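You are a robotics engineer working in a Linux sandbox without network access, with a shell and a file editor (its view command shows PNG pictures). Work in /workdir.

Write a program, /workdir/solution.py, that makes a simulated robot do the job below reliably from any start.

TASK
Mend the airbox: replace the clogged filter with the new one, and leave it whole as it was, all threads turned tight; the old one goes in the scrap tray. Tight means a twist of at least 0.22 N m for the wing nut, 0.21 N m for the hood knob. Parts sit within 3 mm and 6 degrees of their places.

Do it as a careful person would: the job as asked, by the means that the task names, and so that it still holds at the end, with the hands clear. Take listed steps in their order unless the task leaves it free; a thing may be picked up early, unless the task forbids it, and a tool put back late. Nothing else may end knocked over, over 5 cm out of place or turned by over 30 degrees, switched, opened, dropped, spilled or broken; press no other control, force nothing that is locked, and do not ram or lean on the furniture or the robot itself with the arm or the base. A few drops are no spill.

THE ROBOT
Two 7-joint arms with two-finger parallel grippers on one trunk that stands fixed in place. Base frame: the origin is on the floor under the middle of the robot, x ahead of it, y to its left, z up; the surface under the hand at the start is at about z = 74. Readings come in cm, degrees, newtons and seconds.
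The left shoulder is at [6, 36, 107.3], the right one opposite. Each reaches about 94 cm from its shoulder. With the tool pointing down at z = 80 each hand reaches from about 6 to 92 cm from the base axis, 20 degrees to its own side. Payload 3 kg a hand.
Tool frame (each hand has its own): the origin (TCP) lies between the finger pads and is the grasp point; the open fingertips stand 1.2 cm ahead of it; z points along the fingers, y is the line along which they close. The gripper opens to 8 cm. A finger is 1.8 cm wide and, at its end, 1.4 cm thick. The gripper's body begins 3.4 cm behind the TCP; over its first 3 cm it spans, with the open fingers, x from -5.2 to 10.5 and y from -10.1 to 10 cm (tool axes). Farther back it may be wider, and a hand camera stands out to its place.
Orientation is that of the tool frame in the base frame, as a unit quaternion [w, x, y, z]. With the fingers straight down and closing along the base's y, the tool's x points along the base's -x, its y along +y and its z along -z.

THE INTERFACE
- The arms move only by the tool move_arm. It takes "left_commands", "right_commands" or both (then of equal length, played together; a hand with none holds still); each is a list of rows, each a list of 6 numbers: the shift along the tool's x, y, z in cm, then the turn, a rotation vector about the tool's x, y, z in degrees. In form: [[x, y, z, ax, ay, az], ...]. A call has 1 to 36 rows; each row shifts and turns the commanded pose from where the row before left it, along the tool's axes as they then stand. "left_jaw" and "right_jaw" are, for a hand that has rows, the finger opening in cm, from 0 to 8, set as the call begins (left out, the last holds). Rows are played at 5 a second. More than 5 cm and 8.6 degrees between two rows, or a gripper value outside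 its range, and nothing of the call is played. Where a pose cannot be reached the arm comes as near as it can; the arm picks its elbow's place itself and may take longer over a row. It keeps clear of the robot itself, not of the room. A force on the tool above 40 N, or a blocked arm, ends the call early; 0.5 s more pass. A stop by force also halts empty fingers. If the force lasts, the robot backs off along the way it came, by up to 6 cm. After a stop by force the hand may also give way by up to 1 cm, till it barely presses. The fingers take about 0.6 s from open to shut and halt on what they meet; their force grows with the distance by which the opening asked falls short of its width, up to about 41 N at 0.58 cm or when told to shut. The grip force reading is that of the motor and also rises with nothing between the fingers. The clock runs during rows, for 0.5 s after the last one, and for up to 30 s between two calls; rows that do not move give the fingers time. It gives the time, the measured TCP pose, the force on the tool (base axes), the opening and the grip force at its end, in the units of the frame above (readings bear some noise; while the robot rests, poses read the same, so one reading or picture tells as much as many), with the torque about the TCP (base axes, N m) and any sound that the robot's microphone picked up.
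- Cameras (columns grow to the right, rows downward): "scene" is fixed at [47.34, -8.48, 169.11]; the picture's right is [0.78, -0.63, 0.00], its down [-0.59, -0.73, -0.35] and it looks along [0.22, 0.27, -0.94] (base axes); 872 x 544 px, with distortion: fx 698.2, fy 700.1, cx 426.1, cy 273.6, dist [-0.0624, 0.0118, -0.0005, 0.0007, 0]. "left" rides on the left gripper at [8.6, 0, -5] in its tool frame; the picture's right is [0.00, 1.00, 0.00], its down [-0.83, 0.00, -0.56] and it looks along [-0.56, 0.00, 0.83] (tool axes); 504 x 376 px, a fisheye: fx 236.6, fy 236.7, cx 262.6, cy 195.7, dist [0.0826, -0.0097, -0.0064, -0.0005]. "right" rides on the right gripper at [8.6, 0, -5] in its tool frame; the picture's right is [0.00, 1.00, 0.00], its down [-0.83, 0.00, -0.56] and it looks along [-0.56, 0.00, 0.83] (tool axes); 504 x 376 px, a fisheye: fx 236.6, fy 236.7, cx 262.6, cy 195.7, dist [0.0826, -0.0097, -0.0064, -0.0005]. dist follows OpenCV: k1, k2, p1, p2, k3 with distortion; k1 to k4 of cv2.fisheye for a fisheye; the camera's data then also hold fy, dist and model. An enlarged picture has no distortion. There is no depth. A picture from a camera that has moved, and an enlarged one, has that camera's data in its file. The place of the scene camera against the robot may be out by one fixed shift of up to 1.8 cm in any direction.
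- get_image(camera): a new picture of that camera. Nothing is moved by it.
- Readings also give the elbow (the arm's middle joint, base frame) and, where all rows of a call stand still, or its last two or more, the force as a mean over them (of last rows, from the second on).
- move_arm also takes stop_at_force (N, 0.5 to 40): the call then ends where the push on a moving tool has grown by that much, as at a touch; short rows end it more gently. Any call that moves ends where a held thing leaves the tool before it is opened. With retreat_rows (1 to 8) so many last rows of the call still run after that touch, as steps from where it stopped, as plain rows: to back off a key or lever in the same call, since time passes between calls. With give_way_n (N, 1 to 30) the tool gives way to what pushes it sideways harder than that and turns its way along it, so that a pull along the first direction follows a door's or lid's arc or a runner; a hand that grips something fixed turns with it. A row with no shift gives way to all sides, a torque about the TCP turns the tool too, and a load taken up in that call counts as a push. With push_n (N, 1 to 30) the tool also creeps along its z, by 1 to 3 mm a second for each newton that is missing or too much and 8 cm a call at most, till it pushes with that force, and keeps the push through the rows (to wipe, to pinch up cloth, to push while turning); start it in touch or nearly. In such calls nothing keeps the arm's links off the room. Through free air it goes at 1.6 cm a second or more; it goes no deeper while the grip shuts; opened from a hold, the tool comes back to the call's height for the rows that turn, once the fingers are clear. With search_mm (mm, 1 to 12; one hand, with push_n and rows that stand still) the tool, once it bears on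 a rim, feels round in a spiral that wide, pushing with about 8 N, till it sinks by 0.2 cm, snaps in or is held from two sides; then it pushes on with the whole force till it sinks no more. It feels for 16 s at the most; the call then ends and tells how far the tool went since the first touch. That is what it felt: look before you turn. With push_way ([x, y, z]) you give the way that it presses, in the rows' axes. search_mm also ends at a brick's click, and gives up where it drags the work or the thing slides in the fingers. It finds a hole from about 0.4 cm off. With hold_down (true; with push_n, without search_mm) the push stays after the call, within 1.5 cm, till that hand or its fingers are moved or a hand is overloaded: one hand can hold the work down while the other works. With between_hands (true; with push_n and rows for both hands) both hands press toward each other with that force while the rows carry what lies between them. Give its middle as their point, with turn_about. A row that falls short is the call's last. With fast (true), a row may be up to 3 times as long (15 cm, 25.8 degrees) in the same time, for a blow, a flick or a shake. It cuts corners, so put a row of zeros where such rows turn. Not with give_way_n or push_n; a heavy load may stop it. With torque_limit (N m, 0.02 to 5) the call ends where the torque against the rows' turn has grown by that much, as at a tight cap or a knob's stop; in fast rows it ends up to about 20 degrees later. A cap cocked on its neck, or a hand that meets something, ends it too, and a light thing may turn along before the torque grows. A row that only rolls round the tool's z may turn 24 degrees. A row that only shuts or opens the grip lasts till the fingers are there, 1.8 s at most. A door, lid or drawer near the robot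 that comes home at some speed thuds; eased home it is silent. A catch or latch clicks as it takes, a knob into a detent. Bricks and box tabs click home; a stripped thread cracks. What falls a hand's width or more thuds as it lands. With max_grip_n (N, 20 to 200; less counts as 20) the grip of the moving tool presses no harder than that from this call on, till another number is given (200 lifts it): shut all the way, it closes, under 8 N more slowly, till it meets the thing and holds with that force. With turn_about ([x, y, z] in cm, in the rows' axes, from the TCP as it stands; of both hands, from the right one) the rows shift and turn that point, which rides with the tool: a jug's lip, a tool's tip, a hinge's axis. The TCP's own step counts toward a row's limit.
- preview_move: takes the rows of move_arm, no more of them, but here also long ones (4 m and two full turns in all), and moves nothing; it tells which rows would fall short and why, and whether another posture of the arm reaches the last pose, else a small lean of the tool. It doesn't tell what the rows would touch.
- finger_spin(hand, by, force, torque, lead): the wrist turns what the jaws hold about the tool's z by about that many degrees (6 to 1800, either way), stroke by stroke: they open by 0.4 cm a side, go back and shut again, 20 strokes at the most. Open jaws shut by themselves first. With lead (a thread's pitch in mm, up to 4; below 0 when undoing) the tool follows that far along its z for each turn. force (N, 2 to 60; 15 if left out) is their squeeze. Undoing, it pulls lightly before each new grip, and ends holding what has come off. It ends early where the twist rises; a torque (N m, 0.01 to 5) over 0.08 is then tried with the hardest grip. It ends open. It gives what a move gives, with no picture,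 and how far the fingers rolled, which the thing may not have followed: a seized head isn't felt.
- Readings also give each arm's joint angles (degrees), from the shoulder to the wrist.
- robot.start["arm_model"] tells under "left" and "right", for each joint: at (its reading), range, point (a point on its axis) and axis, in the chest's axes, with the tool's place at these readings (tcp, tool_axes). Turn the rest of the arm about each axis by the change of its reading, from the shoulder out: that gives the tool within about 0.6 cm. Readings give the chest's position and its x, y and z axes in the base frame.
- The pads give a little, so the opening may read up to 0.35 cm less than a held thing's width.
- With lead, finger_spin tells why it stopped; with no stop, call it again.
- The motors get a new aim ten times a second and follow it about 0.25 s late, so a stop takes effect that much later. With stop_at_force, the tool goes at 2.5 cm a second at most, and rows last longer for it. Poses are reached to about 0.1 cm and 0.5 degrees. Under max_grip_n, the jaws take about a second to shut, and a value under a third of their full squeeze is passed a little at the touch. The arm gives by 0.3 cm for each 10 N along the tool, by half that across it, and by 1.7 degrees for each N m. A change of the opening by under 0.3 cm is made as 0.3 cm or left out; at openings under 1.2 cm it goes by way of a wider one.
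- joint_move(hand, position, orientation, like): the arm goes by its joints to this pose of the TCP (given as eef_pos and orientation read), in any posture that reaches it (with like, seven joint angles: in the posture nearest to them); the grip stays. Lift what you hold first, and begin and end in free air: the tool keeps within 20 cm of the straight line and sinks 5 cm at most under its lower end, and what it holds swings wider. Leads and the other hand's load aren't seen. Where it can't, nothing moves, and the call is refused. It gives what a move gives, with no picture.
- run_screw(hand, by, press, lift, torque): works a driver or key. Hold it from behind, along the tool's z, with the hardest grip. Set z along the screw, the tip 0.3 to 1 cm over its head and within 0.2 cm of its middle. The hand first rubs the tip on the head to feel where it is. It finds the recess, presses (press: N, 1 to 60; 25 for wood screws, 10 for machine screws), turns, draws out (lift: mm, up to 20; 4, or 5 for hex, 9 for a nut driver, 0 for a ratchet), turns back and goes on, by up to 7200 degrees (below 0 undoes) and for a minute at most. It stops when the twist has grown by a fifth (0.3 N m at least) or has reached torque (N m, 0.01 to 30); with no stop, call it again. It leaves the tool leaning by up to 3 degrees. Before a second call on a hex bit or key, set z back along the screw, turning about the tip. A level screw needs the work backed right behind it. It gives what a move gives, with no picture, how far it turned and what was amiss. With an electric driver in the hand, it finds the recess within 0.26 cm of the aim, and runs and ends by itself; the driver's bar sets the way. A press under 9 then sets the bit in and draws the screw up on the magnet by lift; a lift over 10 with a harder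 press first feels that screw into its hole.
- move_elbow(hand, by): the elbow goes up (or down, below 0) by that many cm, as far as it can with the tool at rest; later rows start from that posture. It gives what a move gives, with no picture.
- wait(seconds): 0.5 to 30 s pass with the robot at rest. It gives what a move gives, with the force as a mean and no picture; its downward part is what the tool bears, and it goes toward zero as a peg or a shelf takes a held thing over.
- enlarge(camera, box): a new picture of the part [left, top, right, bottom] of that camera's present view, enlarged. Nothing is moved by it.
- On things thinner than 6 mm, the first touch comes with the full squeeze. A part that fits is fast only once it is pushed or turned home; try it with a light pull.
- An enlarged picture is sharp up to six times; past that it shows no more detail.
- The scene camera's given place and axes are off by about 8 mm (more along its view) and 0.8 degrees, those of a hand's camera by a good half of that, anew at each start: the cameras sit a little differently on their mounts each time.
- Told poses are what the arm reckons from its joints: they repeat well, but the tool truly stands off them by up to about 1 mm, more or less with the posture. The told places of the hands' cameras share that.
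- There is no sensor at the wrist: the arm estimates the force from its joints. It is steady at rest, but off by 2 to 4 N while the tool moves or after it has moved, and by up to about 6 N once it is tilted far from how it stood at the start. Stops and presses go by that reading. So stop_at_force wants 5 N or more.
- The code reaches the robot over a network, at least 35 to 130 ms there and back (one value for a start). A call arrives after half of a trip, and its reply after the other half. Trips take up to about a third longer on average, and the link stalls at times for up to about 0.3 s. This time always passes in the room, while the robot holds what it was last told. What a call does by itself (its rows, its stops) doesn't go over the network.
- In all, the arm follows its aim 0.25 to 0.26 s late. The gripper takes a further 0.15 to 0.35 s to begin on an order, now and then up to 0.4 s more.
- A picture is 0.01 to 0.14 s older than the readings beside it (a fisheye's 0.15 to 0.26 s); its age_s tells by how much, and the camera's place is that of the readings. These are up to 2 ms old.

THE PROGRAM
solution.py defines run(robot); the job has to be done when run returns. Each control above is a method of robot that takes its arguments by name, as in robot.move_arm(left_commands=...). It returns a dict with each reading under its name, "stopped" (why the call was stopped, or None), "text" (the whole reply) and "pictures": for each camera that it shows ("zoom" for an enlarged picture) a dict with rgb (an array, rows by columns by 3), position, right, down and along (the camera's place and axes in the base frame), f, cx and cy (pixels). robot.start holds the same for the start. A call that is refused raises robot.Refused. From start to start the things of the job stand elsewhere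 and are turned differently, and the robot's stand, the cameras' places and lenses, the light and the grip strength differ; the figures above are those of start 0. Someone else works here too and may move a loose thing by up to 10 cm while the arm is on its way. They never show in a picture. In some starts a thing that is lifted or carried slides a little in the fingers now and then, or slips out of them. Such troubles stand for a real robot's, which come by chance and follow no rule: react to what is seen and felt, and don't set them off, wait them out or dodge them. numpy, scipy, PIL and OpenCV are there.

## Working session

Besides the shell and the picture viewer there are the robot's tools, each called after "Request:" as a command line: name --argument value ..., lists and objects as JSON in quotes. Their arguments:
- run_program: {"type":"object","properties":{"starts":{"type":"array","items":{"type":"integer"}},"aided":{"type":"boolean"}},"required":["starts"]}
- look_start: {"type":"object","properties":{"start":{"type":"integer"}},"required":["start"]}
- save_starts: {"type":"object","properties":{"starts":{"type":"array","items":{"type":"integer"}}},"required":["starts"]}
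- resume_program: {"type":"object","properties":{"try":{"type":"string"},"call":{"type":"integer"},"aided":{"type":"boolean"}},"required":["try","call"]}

Start 0 reads:
t: 0.0
left_eef_pos: [54.02, 35.73, 114.47]
left_orientation: [0.0, 0.0, 1.0, 0.0]
left_wrist_force: [0.0, 0.0, 0.0]
left_torque: [0.0, 0.0, 0.0]
left_grip_width: 7.99
left_grip_force: 0.0
left_joint angles: [0.1, -14.2, 0.2, 123.3, 0.1, 70.9, 0.2]
left_elbow: [6.3, 36.0, 140.02]
right_eef_pos: [50.21, -12.6, 105.94]
right_orientation: [0.0, 0.0, 1.0, 0.0]
right_wrist_force: [0.0, 0.0, 0.0]
right_torque: [0.0, 0.0, 0.0]
right_grip_width: 7.99
right_grip_force: 0.1
right_joint angles: [21.5, -7.3, 6.2, 128.8, 0.9, 58.5, 27.2]
right_elbow: [9.51, -33.69, 139.7]
chest position: [0.01, -0.01, 107.3]
chest axes: [[1.0, 0.0, 0.0], [0.0, 1.0, 0.0], [0.0, 0.0, 1.0]]
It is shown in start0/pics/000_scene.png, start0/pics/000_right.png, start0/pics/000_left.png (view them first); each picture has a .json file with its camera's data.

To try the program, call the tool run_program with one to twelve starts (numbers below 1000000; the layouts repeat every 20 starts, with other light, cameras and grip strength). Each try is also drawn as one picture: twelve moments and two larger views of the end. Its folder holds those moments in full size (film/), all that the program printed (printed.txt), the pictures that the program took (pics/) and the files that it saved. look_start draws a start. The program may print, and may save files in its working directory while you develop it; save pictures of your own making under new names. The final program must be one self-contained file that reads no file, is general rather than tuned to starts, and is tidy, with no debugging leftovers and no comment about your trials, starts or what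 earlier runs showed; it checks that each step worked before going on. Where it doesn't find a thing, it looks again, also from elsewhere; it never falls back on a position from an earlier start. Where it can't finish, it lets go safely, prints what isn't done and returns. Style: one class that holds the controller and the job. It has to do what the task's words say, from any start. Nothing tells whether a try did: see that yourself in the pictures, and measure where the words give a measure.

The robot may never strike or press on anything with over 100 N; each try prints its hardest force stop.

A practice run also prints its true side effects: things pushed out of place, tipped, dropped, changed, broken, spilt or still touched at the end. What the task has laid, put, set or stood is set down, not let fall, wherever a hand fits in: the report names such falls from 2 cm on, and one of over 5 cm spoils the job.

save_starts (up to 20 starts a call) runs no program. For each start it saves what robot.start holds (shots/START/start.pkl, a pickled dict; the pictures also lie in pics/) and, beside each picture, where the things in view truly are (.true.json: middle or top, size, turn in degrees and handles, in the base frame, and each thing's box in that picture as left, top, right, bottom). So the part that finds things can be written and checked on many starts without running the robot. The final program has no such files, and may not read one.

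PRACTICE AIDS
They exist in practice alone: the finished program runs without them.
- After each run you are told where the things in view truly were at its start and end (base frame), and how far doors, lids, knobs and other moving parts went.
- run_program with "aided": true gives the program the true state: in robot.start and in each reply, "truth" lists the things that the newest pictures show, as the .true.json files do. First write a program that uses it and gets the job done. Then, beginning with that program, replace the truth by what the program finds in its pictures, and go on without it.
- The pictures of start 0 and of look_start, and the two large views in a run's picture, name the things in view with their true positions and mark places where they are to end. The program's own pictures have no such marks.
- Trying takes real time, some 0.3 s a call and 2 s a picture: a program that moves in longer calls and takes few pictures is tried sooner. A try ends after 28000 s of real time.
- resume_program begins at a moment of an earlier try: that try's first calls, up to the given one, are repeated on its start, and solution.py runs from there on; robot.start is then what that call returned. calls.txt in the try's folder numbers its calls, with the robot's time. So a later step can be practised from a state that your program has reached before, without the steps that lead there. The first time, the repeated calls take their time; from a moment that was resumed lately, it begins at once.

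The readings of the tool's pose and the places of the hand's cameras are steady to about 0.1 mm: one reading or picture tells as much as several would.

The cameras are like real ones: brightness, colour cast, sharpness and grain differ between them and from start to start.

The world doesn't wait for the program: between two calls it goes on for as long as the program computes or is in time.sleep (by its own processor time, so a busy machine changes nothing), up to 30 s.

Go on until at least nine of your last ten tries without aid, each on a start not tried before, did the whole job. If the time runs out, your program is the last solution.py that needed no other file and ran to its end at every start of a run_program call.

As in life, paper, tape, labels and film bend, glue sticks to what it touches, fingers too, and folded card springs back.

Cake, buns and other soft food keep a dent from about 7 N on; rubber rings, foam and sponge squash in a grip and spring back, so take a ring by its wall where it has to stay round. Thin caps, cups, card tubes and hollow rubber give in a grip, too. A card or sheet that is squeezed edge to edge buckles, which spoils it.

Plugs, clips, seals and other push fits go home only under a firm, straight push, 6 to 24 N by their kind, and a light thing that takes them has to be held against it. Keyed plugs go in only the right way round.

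```bash
cd /workdir; ls -laR . | head -50; for f in start0/pics/*.json; do echo $f; cat $f; echo; done; nproc; free -g; python3 -V
```

```text
.:
total 16
drwxr-xr-x  4 agent agent 4096 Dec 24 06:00 .
drwxr-xr-x 22 root  root  4096 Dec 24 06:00 ..
drwxr-xr-x  2 agent agent 4096 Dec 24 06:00 pics
drwxr-xr-x  3 agent agent 4096 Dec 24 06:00 start0

./pics:
total 8
drwxr-xr-x 2 agent agent 4096 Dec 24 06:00 .
drwxr-xr-x 4 agent agent 4096 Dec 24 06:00 ..

./start0:
total 12
drwxr-xr-x 3 agent agent 4096 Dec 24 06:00 .
drwxr-xr-x 4 agent agent 4096 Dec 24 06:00 ..
drwxr-xr-x 2 agent agent 4096 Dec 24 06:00 pics

./start0/pics:
total 1108
drwxr-xr-x 2 agent agent   4096 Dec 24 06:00 .
drwxr-xr-x 3 agent agent   4096 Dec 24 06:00 ..
-rw-r--r-- 1 agent agent    272 Jan  1  1970 000_left.json
-rw-r--r-- 1 agent agent 234361 Jan  1  1970 000_left.png
-rw-r--r-- 1 agent agent    271 Jan  1  1970 000_right.json
-rw-r--r-- 1 agent agent 271446 Jan  1  1970 000_right.png
-rw-r--r-- 1 agent agent    275 Jan  1  1970 000_scene.json
-rw-r--r-- 1 agent agent 600875 Jan  1  1970 000_scene.png
start0/pics/000_left.json
{"position": [45.49, 35.72, 119.58], "right": [-0.0001, 1.0, -0.0019], "down": [0.8267, 0.0012, 0.5627], "along": [0.5627, -0.0015, -0.8267], "f": 236.6, "cx": 262.6, "cy": 195.7, "fy": 236.7, "dist": [0.0826, -0.0097, -0.0064, -0.0005], "model": "fisheye", "age_s": 0.22}
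start0/pics/000_right.json
{"position": [41.63, -12.63, 110.94], "right": [0.0001, 1.0, -0.001], "down": [0.8266, 0.0005, 0.5627], "along": [0.5627, -0.001, -0.8266], "f": 236.6, "cx": 262.6, "cy": 195.7, "fy": 236.7, "dist": [0.0826, -0.0097, -0.0064, -0.0005], "model": "fisheye", "age_s": 0.206}
start0/pics/000_scene.json
{"position": [47.34, -8.48, 169.11], "right": [0.7803, -0.6254, 0.0], "down": [-0.5869, -0.7322, -0.3456], "along": [0.2162, 0.2697, -0.9384], "f": 698.2, "cx": 426.1, "cy": 273.6, "fy": 700.1, "dist": [-0.0624, 0.0118, -0.0005, 0.0007, 0], "model": "radial", "age_s": 0.042}
2
               total        used        free      shared  buff/cache   available
Mem:               3           0           3           0           0           3
Swap:              0           0           0
Python 3.13.15
```

View /workdir/start0/pics/000_scene.png

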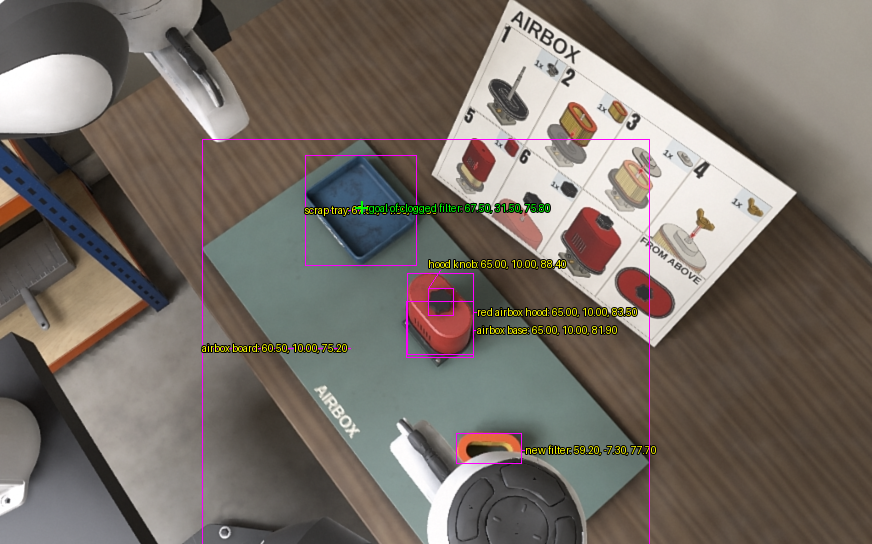

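View /workdir/start0/pics/000_right.png

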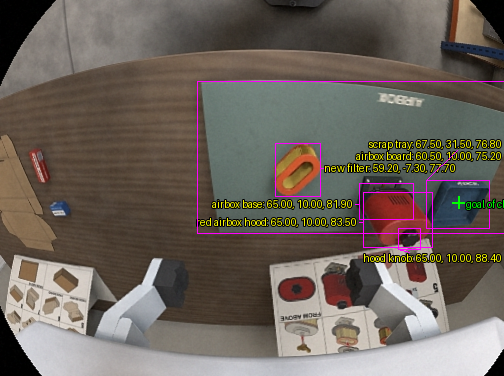

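View /workdir/start0/pics/000_left.png

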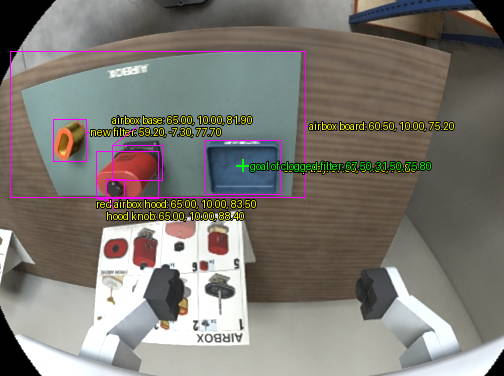

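Request:
save_starts --starts '[0,1,2,3,4,5,6,7,8,9,10,11,12,13,14,15,16,17,18,19]'

```text
shots/0: start.pkl, pics/000_scene.true.json, pics/000_right.true.json, pics/000_left.true.json
shots/1: start.pkl, pics/000_scene.true.json, pics/000_right.true.json, pics/000_left.true.json
shots/2: start.pkl, pics/000_scene.true.json, pics/000_right.true.json, pics/000_left.true.json
shots/3: start.pkl, pics/000_scene.true.json, pics/000_right.true.json, pics/000_left.true.json
shots/4: start.pkl, pics/000_scene.true.json, pics/000_right.true.json, pics/000_left.true.json
shots/5: start.pkl, pics/000_scene.true.json, pics/000_right.true.json, pics/000_left.true.json
shots/6: start.pkl, pics/000_scene.true.json, pics/000_right.true.json, pics/000_left.true.json
shots/7: start.pkl, pics/000_scene.true.json, pics/000_right.true.json, pics/000_left.true.json
shots/8: start.pkl, pics/000_scene.true.json, pics/000_right.true.json, pics/000_left.true.json
shots/9: start.pkl, pics/000_scene.true.json, pics/000_right.true.json, pics/000_left.true.json
shots/10: start.pkl, pics/000_scene.true.json, pics/000_right.true.json, pics/000_left.true.json
shots/11: start.pkl, pics/000_scene.true.json, pics/000_right.true.json, pics/000_left.true.json
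shots/12: start.pkl, pics/000_scene.true.json, pics/000_right.true.json, pics/000_left.true.json
shots/13: start.pkl, pics/000_scene.true.json, pics/000_right.true.json, pics/000_left.true.json
shots/14: start.pkl, pics/000_scene.true.json, pics/000_right.true.json, pics/000_left.true.json
shots/15: start.pkl, pics/000_scene.true.json, pics/000_right.true.json, pics/000_left.true.json
shots/16: start.pkl, pics/000_scene.true.json, pics/000_right.true.json, pics/000_left.true.json
shots/17: start.pkl, pics/000_scene.true.json, pics/000_right.true.json, pics/000_left.true.json
shots/18: start.pkl, pics/000_scene.true.json, pics/000_right.true.json, pics/000_left.true.json
shots/19: start.pkl, pics/000_scene.true.json, pics/000_right.true.json, pics/000_left.true.json
```

```bash
cd /workdir; ls shots/0 shots/0/pics; cat shots/0/pics/000_scene.true.json; echo; python3 -c "
import pickle
d=pickle.load(open('shots/0/start.pkl','rb'))
for k,v in d.items():
    if k=='pictures':
        for c,p in v.items():
            print(c,{a:(b if a!='rgb' else b.shape) for a,b in p.items()})
    else: print(k,repr(v))
"; pip list 2>/dev/null
```

```text
shots/0:
pics
start.pkl

shots/0/pics:
000_left.json
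000_left.png
000_left.true.json
000_right.json
000_right.png
000_right.true.json
000_scene.json
000_scene.png
000_scene.true.json
{"time_s": 0.0, "things": [{"name": "new filter", "centre": [59.2, -7.3, 77.7], "size": [8.2, 4.4, 4.6], "yaw": -41.0, "tilt": 0, "foot_top_z": [75.4, 80.0], "box": [456, 433, 521, 463]}, {"name": "red airbox hood", "centre": [65.0, 10.0, 83.5], "size": [9.8, 5.8, 7.9], "yaw": -90.0, "tilt": 0, "foot_top_z": [79.6, 87.5], "box": [407, 273, 473, 354]}, {"name": "hood knob", "centre": [65.0, 10.0, 88.4], "size": [3.1, 3.1, 1.8], "yaw": -90.0, "tilt": 0, "foot_top_z": [87.5, 89.3], "box": [428, 288, 453, 315]}, {"name": "scrap tray", "top": [67.5, 31.5, 75.8], "size": [12.8, 9.8], "yaw": -90.0}, {"name": "airbox base", "centre": [65.0, 10.0, 81.9], "size": [10.7, 6.7, 13.0], "yaw": -90.0, "tilt": 0, "foot_top_z": [75.4, 88.4], "box": [406, 301, 473, 357]}, {"name": "airbox board", "centre": [60.5, 10.0, 75.2], "size": [64.0, 30.0, 2.4], "yaw": -90.0, "tilt": 0, "foot_top_z": [74.0, 76.4], "box": [202, 139, 649, 552]}, {"name": "scrap tray", "centre": [67.5, 31.5, 76.8], "size": [14.0, 11.0, 2.8], "yaw": -90.0, "tilt": 0, "foot_top_z": [75.4, 78.2], "box": [305, 155, 416, 265]}]}
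stopped None
text 't: 0.0\nleft_eef_pos: [54.02, 35.73, 114.47]\nleft_orientation: [0.0, 0.0, 1.0, 0.0]\nleft_wrist_force: [0.0, 0.0, 0.0]\nleft_torque: [0.0, 0.0, 0.0]\nleft_grip_width: 7.99\nleft_grip_force: 0.0\nleft_joint angles: [0.1, -14.2, 0.2, 123.3, 0.1, 70.9, 0.2]\nleft_elbow: [6.3, 36.0, 140.02]\nright_eef_pos: [50.21, -12.6, 105.94]\nright_orientation: [0.0, 0.0, 1.0, 0.0]\nright_wrist_force: [0.0, 0.0, 0.0]\nright_torque: [0.0, 0.0, 0.0]\nright_grip_width: 7.99\nright_grip_force: 0.1\nright_joint angles: [21.5, -7.3, 6.2, 128.8, 0.9, 58.5, 27.2]\nright_elbow: [9.51, -33.69, 139.7]\nchest position: [0.01, -0.01, 107.3]\nchest axes: [[1.0, 0.0, 0.0], [0.0, 1.0, 0.0], [0.0, 0.0, 1.0]]'
t 0.0
left_eef_pos [54.02, 35.73, 114.47]
left_orientation [0.0, 0.0, 1.0, 0.0]
left_wrist_force [0.0, 0.0, 0.0]
left_torque [0.0, 0.0, 0.0]
left_grip_width 7.99
left_grip_force 0.0
left_joint angles [0.1, -14.2, 0.2, 123.3, 0.1, 70.9, 0.2]
left_elbow [6.3, 36.0, 140.02]
right_eef_pos [50.21, -12.6, 105.94]
right_orientation [0.0, 0.0, 1.0, 0.0]
right_wrist_force [0.0, 0.0, 0.0]
right_torque [0.0, 0.0, 0.0]
right_grip_width 7.99
right_grip_force 0.1
right_joint angles [21.5, -7.3, 6.2, 128.8, 0.9, 58.5, 27.2]
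right_elbow [9.51, -33.69, 139.7]
chest position [0.01, -0.01, 107.3]
chest axes [[1.0, 0.0, 0.0], [0.0, 1.0, 0.0], [0.0, 0.0, 1.0]]
scene {'position': array([ 47.34,  -8.48, 169.11]), 'right': array([ 0.7803, -0.6254,  0.    ]), 'down': array([-0.5869, -0.7322, -0.3456]), 'along': array([ 0.2162,  0.2697, -0.9384]), 'f': 698.2, 'cx': 426.1, 'cy': 273.6, 'fy': 700.1, 'dist': array([-0.0624,  0.0118, -0.0005,  0.0007,  0.    ]), 'model': 'radial', 'age_s': 0.042, 'rgb': (544, 872, 3)}
right {'position': array([ 41.63, -12.63, 110.94]), 'right': array([ 1.e-04,  1.e+00, -1.e-03]), 'down': array([8.266e-01, 5.000e-04, 5.627e-01]), 'along': array([ 0.5627, -0.001 , -0.8266]), 'f': 236.6, 'cx': 262.6, 'cy': 195.7, 'fy': 236.7, 'dist': array([ 0.0826, -0.0097, -0.0064, -0.0005]), 'model': 'fisheye', 'age_s': 0.206, 'rgb': (376, 504, 3)}
left {'position': array([ 45.49,  35.72, 119.58]), 'right': array([-1.0e-04,  1.0e+00, -1.9e-03]), 'down': array([0.8267, 0.0012, 0.5627]), 'along': array([ 0.5627, -0.0015, -0.8267]), 'f': 236.6, 'cx': 262.6, 'cy': 195.7, 'fy': 236.7, 'dist': array([ 0.0826, -0.0097, -0.0064, -0.0005]), 'model': 'fisheye', 'age_s': 0.22, 'rgb': (376, 504, 3)}
arm_model {'left': {'at': [0.09, -14.16, 0.19, 123.31, 0.09, 70.87, 0.24], 'range': [[-164.0, 164.0], [-99.0, 99.0], [-164.0, 164.0], [6.0, 174.0], [-164.0, 164.0], [-33.0, 179.0], [-209.0, 119.0]], 'point': [[6.0, 36.0, 0.0], [6.0, 36.0, 0.0], [-1.73, 36.01, 30.64], [6.27, 35.97, 32.66], [45.25, 35.79, 27.86], [45.25, 35.79, 27.86], [54.05, 35.74, 17.16]], 'axis': [[0.0, 0.0, -1.0], [0.0016, 1.0, 0.0], [0.2447, -0.0004, -0.9696], [0.0048, 1.0, 0.0008], [-0.9447, 0.0043, 0.3279], [0.0043, 1.0, -0.0007], [0.0002, 0.0007, 1.0]], 'slides': [False, False, False, False, False, False, False], 'tcp': [54.04, 35.74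, 7.16], 'tool_axes': [[-1.0, 0.0001, 0.0002], [0.0001, 1.0, -0.0007], [-0.0002, -0.0007, -1.0]]}, 'right': {'at': [21.55, -7.33, 6.16, 128.83, 0.93, 58.46, 27.18], 'range': [[-164.0, 164.0], [-99.0, 99.0], [-164.0, 164.0], [6.0, 174.0], [-164.0, 164.0], [-33.0, 179.0], [-209.0, 119.0]], 'point': [[6.0, -36.0, 0.0], [6.0, -36.0, 0.0], [2.25, -37.48, 31.34], [9.49, -33.67, 32.39], [42.39, -16.63, 19.33], [42.39, -16.63, 19.33], [50.21, -12.61, 8.63]], 'axis': [[0.0, 0.0, 1.0], [-0.3672, 0.9301, 0.0], [-0.1187, -0.0469, 0.9918], [-0.4641, 0.8857, -0.0137], [0.7582, 0.3893, -0.523], [-0.4566, 0.8897, 0.0002], [-0.0001, 0.0002, -1.0]], 'slides': [False, False, False, False, False, False, False], 'tcp': [50.21, -12.61, -1.37], 'tool_axes': [[-1.0, 0.0002, 0.0001], [0.0002, 1.0, 0.0002], [-0.0001, 0.0002, -1.0]]}}
```

```bash
cd /workdir; python3 -c "
import pickle,json
for s in range(20):
    d=pickle.load(open(f'shots/{s}/start.pkl','rb'))
    print(s,'L',d['left_eef_pos'],d['left_orientation'],'R',d['right_eef_pos'],d['right_orientation'],'cam',d['pictures']['scene']['position'], d['chest position'])
    seen={}
    for c in ['scene','left','right']:
        for t in json.load(open(f'shots/{s}/pics/000_{c}.true.json'))['things']:
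            if 'centre' in t: seen.setdefault(t['name'],t)
    for n,t in seen.items(): print('    ',n,t['centre'],t['size'],t['yaw'],t['foot_top_z'])
"
python3 -c "
from PIL import Image
for k in range(2):
  W=Image.new('RGB',(654*3,408*4))
  for i in range(10):
    s=k*10+i
    W.paste(Image.open(f'shots/{s}/pics/000_scene.png').resize((654,408)),(654*(i%3),408*(i//3)))
  W.save(f'/tmp/m{k}.png')
"
```

```text
0 L [54.02, 35.73, 114.47] [0.0, 0.0, 1.0, 0.0] R [50.21, -12.6, 105.94] [0.0, 0.0, 1.0, 0.0] cam [ 47.34  -8.48 169.11] [0.01, -0.01, 107.3]
     new filter [59.2, -7.3, 77.7] [8.2, 4.4, 4.6] -41.0 [75.4, 80.0]
     red airbox hood [65.0, 10.0, 83.5] [9.8, 5.8, 7.9] -90.0 [79.6, 87.5]
     hood knob [65.0, 10.0, 88.4] [3.1, 3.1, 1.8] -90.0 [87.5, 89.3]
     airbox base [65.0, 10.0, 81.9] [10.7, 6.7, 13.0] -90.0 [75.4, 88.4]
     airbox board [60.5, 10.0, 75.2] [64.0, 30.0, 2.4] -90.0 [74.0, 76.4]
     scrap tray [67.5, 31.5, 76.8] [14.0, 11.0, 2.8] -90.0 [75.4, 78.2]
1 L [61.29, 16.2, 110.71] [0.0, 0.0, 1.0, 0.0] R [54.06, -33.64, 115.25] [0.0, -0.001, 1.0, -0.001] cam [ 15.42 -55.91 147.16] [0.02, -0.01, 107.31]
     new filter [55.6, -30.3, 77.7] [8.2, 4.4, 4.6] -164.0 [75.4, 80.0]
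     red airbox hood [50.0, -10.0, 83.5] [9.8, 5.8, 7.9] -90.0 [79.6, 87.5]
     hood knob [50.0, -10.0, 88.4] [3.1, 3.1, 1.8] -90.0 [87.5, 89.3]
     scrap tray [52.5, 11.5, 76.8] [14.0, 11.0, 2.8] -90.0 [75.4, 78.2]
     airbox leaflet [73.0, -11.4, 87.3] [42.0, 19.3, 26.5] -89.0 [74.0, 100.5]
     airbox base [50.0, -10.0, 81.9] [10.7, 6.7, 13.0] -90.0 [75.4, 88.4]
2 L [52.24, 22.77, 113.78] [0.0, 0.0, 1.0, 0.0] R [51.36, -31.57, 115.03] [0.0, -0.001, 1.0, 0.0] cam [ 38.45 -15.22 168.34] [0.0, -0.01, 107.29]
     new filter [64.6, -25.8, 77.7] [8.2, 4.4, 4.6] 70.0 [75.4, 80.0]
     red airbox hood [70.0, -5.0, 83.5] [9.8, 5.8, 7.9] -90.0 [79.6, 87.5]
     hood knob [70.0, -5.0, 88.4] [3.1, 3.1, 1.8] -90.0 [87.5, 89.3]
     scrap tray [72.5, 16.5, 76.8] [14.0, 11.0, 2.8] -90.0 [75.4, 78.2]
3 L [51.31, 32.56, 106.55] [0.0, -0.001, 1.0, 0.0] R [60.27, -13.23, 109.65] [0.0, 0.0, 1.0, 0.0] cam [ 37.94  17.94 166.01] [0.0, 0.01, 107.32]
     new filter [69.5, -8.9, 77.7] [8.2, 4.4, 4.6] -30.0 [75.4, 80.0]
     red airbox hood [70.0, 5.0, 83.5] [9.8, 5.8, 7.9] -90.0 [79.6, 87.5]
     hood knob [70.0, 5.0, 88.4] [3.1, 3.1, 1.8] -90.0 [87.5, 89.3]
     scrap tray [72.5, 26.5, 76.8] [14.0, 11.0, 2.8] -90.0 [75.4, 78.2]
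     airbox base [70.0, 5.0, 81.9] [10.7, 6.7, 13.0] -90.0 [75.4, 88.4]
     airbox board [65.5, 5.0, 75.2] [64.0, 30.0, 2.4] -90.0 [74.0, 76.4]
4 L [54.47, 35.41, 109.1] [0.0, 0.0, 1.0, 0.0] R [52.47, -22.58, 112.16] [0.0, 0.001, 1.0, 0.0] cam [ 48.55   9.32 171.52] [0.0, -0.02, 107.29]
     new filter [77.3, -7.9, 77.7] [8.2, 4.4, 4.6] 151.0 [75.4, 80.0]
     red airbox hood [70.0, 5.0, 83.5] [9.8, 5.8, 7.9] -90.0 [79.6, 87.5]
     hood knob [70.0, 5.0, 88.4] [3.1, 3.1, 1.8] -90.0 [87.5, 89.3]
     scrap tray [72.5, 26.5, 76.8] [14.0, 11.0, 2.8] -90.0 [75.4, 78.2]
5 L [63.0, 22.08, 112.23] [0.0, 0.0, 1.0, 0.0] R [46.46, -24.36, 107.41] [0.0, 0.0, 1.0, 0.0] cam [ 38.24 -12.3  167.57] [-0.0, -0.01, 107.29]
     new filter [65.3, -22.0, 77.7] [8.2, 4.4, 4.6] -179.0 [75.4, 80.0]
     red airbox hood [60.0, -10.0, 83.5] [9.8, 5.8, 7.9] -90.0 [79.6, 87.5]
     hood knob [60.0, -10.0, 88.4] [3.1, 3.1, 1.8] -90.0 [87.5, 89.3]
     airbox base [60.0, -10.0, 81.9] [10.7, 6.7, 13.0] -90.0 [75.4, 88.4]
     airbox board [55.5, -10.0, 75.2] [64.0, 30.0, 2.4] -90.0 [74.0, 76.4]
     scrap tray [62.5, 11.5, 76.8] [14.0, 11.0, 2.8] -90.0 [75.4, 78.2]
6 L [54.23, 16.93, 106.04] [0.0, 0.0, 1.0, 0.0] R [44.84, -32.12, 105.1] [0.0, 0.0, 1.0, 0.0] cam [ 39.78  -6.59 166.71] [-0.01, 0.0, 107.31]
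     new filter [69.8, -25.5, 77.7] [8.2, 4.4, 4.6] -80.0 [75.4, 80.0]
     red airbox hood [70.0, -10.0, 83.5] [9.8, 5.8, 7.9] -90.0 [79.6, 87.5]
     hood knob [70.0, -10.0, 88.4] [3.1, 3.1, 1.8] -90.0 [87.5, 89.3]
     scrap tray [72.5, 11.5, 76.8] [14.0, 11.0, 2.8] -90.0 [75.4, 78.2]
     airbox base [70.0, -10.0, 81.9] [10.7, 6.7, 13.0] -90.0 [75.4, 88.4]
     airbox board [65.5, -10.0, 75.2] [64.0, 30.0, 2.4] -90.0 [74.0, 76.4]
7 L [54.4, 15.35, 110.38] [0.0, 0.0, 1.0, 0.0] R [50.92, -28.53, 106.58] [0.0, 0.0, 1.0, 0.0] cam [ 24.17  -0.37 168.08] [0.0, -0.0, 107.29]
     new filter [53.6, -31.2, 77.7] [8.2, 4.4, 4.6] 12.0 [75.4, 80.0]
     red airbox hood [50.0, -5.0, 83.5] [9.8, 5.8, 7.9] -90.0 [79.6, 87.5]
     hood knob [50.0, -5.0, 88.4] [3.1, 3.1, 1.8] -90.0 [87.5, 89.3]
     scrap tray [52.5, 16.5, 76.8] [14.0, 11.0, 2.8] -90.0 [75.4, 78.2]
     airbox base [50.0, -5.0, 81.9] [10.7, 6.7, 13.0] -90.0 [75.4, 88.4]
     airbox leaflet [76.7, -1.4, 87.3] [42.0, 19.3, 26.5] -86.0 [74.0, 100.5]
     airbox board [45.5, -5.0, 75.2] [64.0, 30.0, 2.4] -90.0 [74.0, 76.4]
8 L [61.17, 12.36, 108.87] [0.0, -0.001, 1.0, 0.0] R [49.32, -25.77, 112.82] [0.0, 0.0, 1.0, 0.0] cam [ 33.39 -60.99 138.32] [0.0, -0.02, 107.31]
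     new filter [65.8, -28.0, 77.7] [8.2, 4.4, 4.6] -125.0 [75.4, 80.0]
     red airbox hood [70.0, -10.0, 83.5] [9.8, 5.8, 7.9] -90.0 [79.6, 87.5]
     hood knob [70.0, -10.0, 88.4] [3.1, 3.1, 1.8] -90.0 [87.5, 89.3]
     scrap tray [72.5, 11.5, 76.8] [14.0, 11.0, 2.8] -90.0 [75.4, 78.2]
     airbox base [70.0, -10.0, 81.9] [10.7, 6.7, 13.0] -90.0 [75.4, 88.4]
     airbox board [65.5, -10.0, 75.2] [64.0, 30.0, 2.4] -90.0 [74.0, 76.4]
9 L [58.36, 21.43, 111.4] [0.0, 0.0, 1.0, 0.0] R [57.39, -29.22, 109.3] [0.0, 0.0, 1.0, 0.0] cam [ 17.36   8.75 164.84] [0.02, 0.0, 107.31]
     new filter [45.7, -24.7, 77.7] [8.2, 4.4, 4.6] -34.0 [75.4, 80.0]
     red airbox hood [50.0, -5.0, 83.5] [9.8, 5.8, 7.9] -90.0 [79.6, 87.5]
     hood knob [50.0, -5.0, 88.4] [3.1, 3.1, 1.8] -90.0 [87.5, 89.3]
     scrap tray [52.5, 16.5, 76.8] [14.0, 11.0, 2.8] -90.0 [75.4, 78.2]
     airbox base [50.0, -5.0, 81.9] [10.7, 6.7, 13.0] -90.0 [75.4, 88.4]
     airbox leaflet [75.6, -3.9, 87.3] [42.0, 19.3, 26.5] -85.0 [74.0, 100.5]
     airbox board [45.5, -5.0, 75.2] [64.0, 30.0, 2.4] -90.0 [74.0, 76.4]
10 L [52.57, 33.71, 112.26] [0.001, 0.0, 1.0, 0.0] R [57.18, -13.05, 113.88] [0.0, 0.0, 1.0, 0.0] cam [ 24.69  10.36 164.06] [-0.0, 0.01, 107.29]
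     new filter [68.5, -7.7, 77.7] [8.2, 4.4, 4.6] 99.0 [75.4, 80.0]
     red airbox hood [60.0, 10.0, 83.5] [9.8, 5.8, 7.9] -90.0 [79.6, 87.5]
     hood knob [60.0, 10.0, 88.4] [3.1, 3.1, 1.8] -90.0 [87.5, 89.3]
     scrap tray [62.5, 31.5, 76.8] [14.0, 11.0, 2.8] -90.0 [75.4, 78.2]
     airbox base [60.0, 10.0, 81.9] [10.7, 6.7, 13.0] -90.0 [75.4, 88.4]
     airbox board [55.5, 10.0, 75.2] [64.0, 30.0, 2.4] -90.0 [74.0, 76.4]
11 L [59.98, 26.79, 114.23] [0.0, -0.001, 1.0, 0.0] R [48.01, -19.54, 105.34] [0.0, 0.0, 1.0, 0.0] cam [ 32.37   2.03 166.92] [-0.01, -0.0, 107.31]
     new filter [64.4, -26.3, 77.7] [8.2, 4.4, 4.6] 124.0 [75.4, 80.0]
     red airbox hood [65.0, -5.0, 83.5] [9.8, 5.8, 7.9] -90.0 [79.6, 87.5]
     hood knob [65.0, -5.0, 88.4] [3.1, 3.1, 1.8] -90.0 [87.5, 89.3]
     airbox base [65.0, -5.0, 81.9] [10.7, 6.7, 13.0] -90.0 [75.4, 88.4]
     airbox board [60.5, -5.0, 75.2] [64.0, 30.0, 2.4] -90.0 [74.0, 76.4]
     scrap tray [67.5, 16.5, 76.8] [14.0, 11.0, 2.8] -90.0 [75.4, 78.2]
12 L [57.32, 36.83, 112.68] [0.0, -0.001, 1.0, 0.0] R [55.69, -18.07, 114.0] [0.0, -0.001, 1.0, 0.0] cam [ 47.17  22.64 167.98] [0.01, 0.01, 107.29]
     new filter [66.5, -15.0, 77.7] [8.2, 4.4, 4.6] 91.0 [75.4, 80.0]
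     red airbox hood [70.0, 5.0, 83.5] [9.8, 5.8, 7.9] -90.0 [79.6, 87.5]
     hood knob [70.0, 5.0, 88.4] [3.1, 3.1, 1.8] -90.0 [87.5, 89.3]
     scrap tray [72.5, 26.5, 76.8] [14.0, 11.0, 2.8] -90.0 [75.4, 78.2]
13 L [58.94, 26.53, 107.2] [0.0, 0.0, 1.0, 0.0] R [63.16, -24.53, 112.6] [0.0, 0.0, 1.0, 0.0] cam [ 40.15  -3.63 166.17] [-0.02, 0.01, 107.3]
     new filter [71.9, -23.2, 77.7] [8.2, 4.4, 4.6] -97.0 [75.4, 80.0]
     red airbox hood [70.0, 0.0, 83.5] [9.8, 5.8, 7.9] -90.0 [79.6, 87.5]
     hood knob [70.0, 0.0, 88.4] [3.1, 3.1, 1.8] -90.0 [87.5, 89.3]
     scrap tray [72.5, 21.5, 76.8] [14.0, 11.0, 2.8] -90.0 [75.4, 78.2]
     airbox base [70.0, 0.0, 81.9] [10.7, 6.7, 13.0] -90.0 [75.4, 88.4]
     airbox board [65.5, 0.0, 75.2] [64.0, 30.0, 2.4] -90.0 [74.0, 76.4]
14 L [54.77, 35.99, 106.53] [0.0, 0.0, 1.0, 0.0] R [40.52, -6.5, 106.81] [0.001, -0.002, 1.0, 0.0] cam [ 30.41   4.76 163.32] [-0.02, 0.01, 107.3]
     new filter [57.3, -6.4, 77.7] [8.2, 4.4, 4.6] 12.0 [75.4, 80.0]
     red airbox hood [60.0, 10.0, 83.5] [9.8, 5.8, 7.9] -90.0 [79.6, 87.5]
     hood knob [60.0, 10.0, 88.4] [3.1, 3.1, 1.8] -90.0 [87.5, 89.3]
     scrap tray [62.5, 31.5, 76.8] [14.0, 11.0, 2.8] -90.0 [75.4, 78.2]
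     airbox base [60.0, 10.0, 81.9] [10.7, 6.7, 13.0] -90.0 [75.4, 88.4]
     airbox board [55.5, 10.0, 75.2] [64.0, 30.0, 2.4] -90.0 [74.0, 76.4]
15 L [60.22, 25.85, 111.04] [0.0, 0.0, 1.0, 0.0] R [54.9, -14.84, 114.41] [0.0, -0.001, 1.0, 0.0] cam [ 38.88  -0.26 166.63] [-0.01, 0.01, 107.3]
     new filter [69.4, -7.9, 77.7] [8.2, 4.4, 4.6] 66.0 [75.4, 80.0]
     red airbox hood [65.0, 5.0, 83.5] [9.8, 5.8, 7.9] -90.0 [79.6, 87.5]
     hood knob [65.0, 5.0, 88.4] [3.1, 3.1, 1.8] -90.0 [87.5, 89.3]
     scrap tray [67.5, 26.5, 76.8] [14.0, 11.0, 2.8] -90.0 [75.4, 78.2]
     airbox base [65.0, 5.0, 81.9] [10.7, 6.7, 13.0] -90.0 [75.4, 88.4]
     airbox board [60.5, 5.0, 75.2] [64.0, 30.0, 2.4] -90.0 [74.0, 76.4]
     airbox leaflet [90.7, 15.1, 87.3] [42.0, 19.3, 26.5] -88.0 [74.0, 100.5]
16 L [60.59, 32.59, 107.29] [0.0, 0.0, 1.0, 0.0] R [48.05, -24.32, 105.22] [0.001, 0.002, 1.0, 0.001] cam [ 16.11  -9.89 197.63] [-0.02, 0.02, 107.31]
     new filter [60.0, -15.2, 77.7] [8.2, 4.4, 4.6] -34.0 [75.4, 80.0]
     red airbox hood [65.0, 0.0, 83.5] [9.8, 5.8, 7.9] -90.0 [79.6, 87.5]
     hood knob [65.0, 0.0, 88.4] [3.1, 3.1, 1.8] -90.0 [87.5, 89.3]
     scrap tray [67.5, 21.5, 76.8] [14.0, 11.0, 2.8] -90.0 [75.4, 78.2]
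     airbox base [65.0, 0.0, 81.9] [10.7, 6.7, 13.0] -90.0 [75.4, 88.4]
     airbox board [60.5, 0.0, 75.2] [64.0, 30.0, 2.4] -90.0 [74.0, 76.4]
17 L [47.47, 24.1, 108.06] [0.001, -0.001, 1.0, 0.0] R [55.52, -14.74, 113.28] [0.0, 0.0, 1.0, 0.0] cam [ 21.86  -1.79 167.23] [0.0, -0.0, 107.31]
     new filter [63.6, -21.1, 77.7] [8.2, 4.4, 4.6] 95.0 [75.4, 80.0]
     red airbox hood [55.0, 5.0, 83.5] [9.8, 5.8, 7.9] -90.0 [79.6, 87.5]
     hood knob [55.0, 5.0, 88.4] [3.1, 3.1, 1.8] -90.0 [87.5, 89.3]
     scrap tray [57.5, 26.5, 76.8] [14.0, 11.0, 2.8] -90.0 [75.4, 78.2]
     airbox base [55.0, 5.0, 81.9] [10.7, 6.7, 13.0] -90.0 [75.4, 88.4]
     airbox board [50.5, 5.0, 75.2] [64.0, 30.0, 2.4] -90.0 [74.0, 76.4]
     airbox leaflet [82.2, 9.8, 87.3] [42.0, 19.3, 26.5] -91.0 [74.0, 100.5]
18 L [43.84, 26.77, 112.34] [0.0, 0.0, 1.0, 0.0] R [49.8, -14.87, 113.96] [0.0, 0.0, 1.0, 0.0] cam [ 31.66   0.79 166.59] [0.01, -0.01, 107.3]
     new filter [56.0, -10.7, 77.7] [8.2, 4.4, 4.6] 103.0 [75.4, 80.0]
     red airbox hood [55.0, 5.0, 83.5] [9.8, 5.8, 7.9] -90.0 [79.6, 87.5]
     hood knob [55.0, 5.0, 88.4] [3.1, 3.1, 1.8] -90.0 [87.5, 89.3]
     scrap tray [57.5, 26.5, 76.8] [14.0, 11.0, 2.8] -90.0 [75.4, 78.2]
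     airbox base [55.0, 5.0, 81.9] [10.7, 6.7, 13.0] -90.0 [75.4, 88.4]
     airbox board [50.5, 5.0, 75.2] [64.0, 30.0, 2.4] -90.0 [74.0, 76.4]
19 L [33.26, 4.51, 113.75] [0.0, 0.0, 1.0, 0.001] R [56.94, -29.39, 112.38] [0.0, 0.0, 1.0, 0.0] cam [ 27.78  -6.89 166.66] [-0.0, -0.02, 107.3]
     new filter [59.0, -20.8, 77.7] [8.2, 4.4, 4.6] 75.0 [75.4, 80.0]
     red airbox hood [50.0, -10.0, 83.5] [9.8, 5.8, 7.9] -90.0 [79.6, 87.5]
     hood knob [50.0, -10.0, 88.4] [3.1, 3.1, 1.8] -90.0 [87.5, 89.3]
     airbox base [50.0, -10.0, 81.9] [10.7, 6.7, 13.0] -90.0 [75.4, 88.4]
     airbox leaflet [76.3, -8.4, 87.3] [42.0, 19.3, 26.5] -90.0 [74.0, 100.5]
     scrap tray [52.5, 11.5, 76.8] [14.0, 11.0, 2.8] -90.0 [75.4, 78.2]
     airbox board [45.5, -10.0, 75.2] [64.0, 30.0, 2.4] -90.0 [74.0, 76.4]
```

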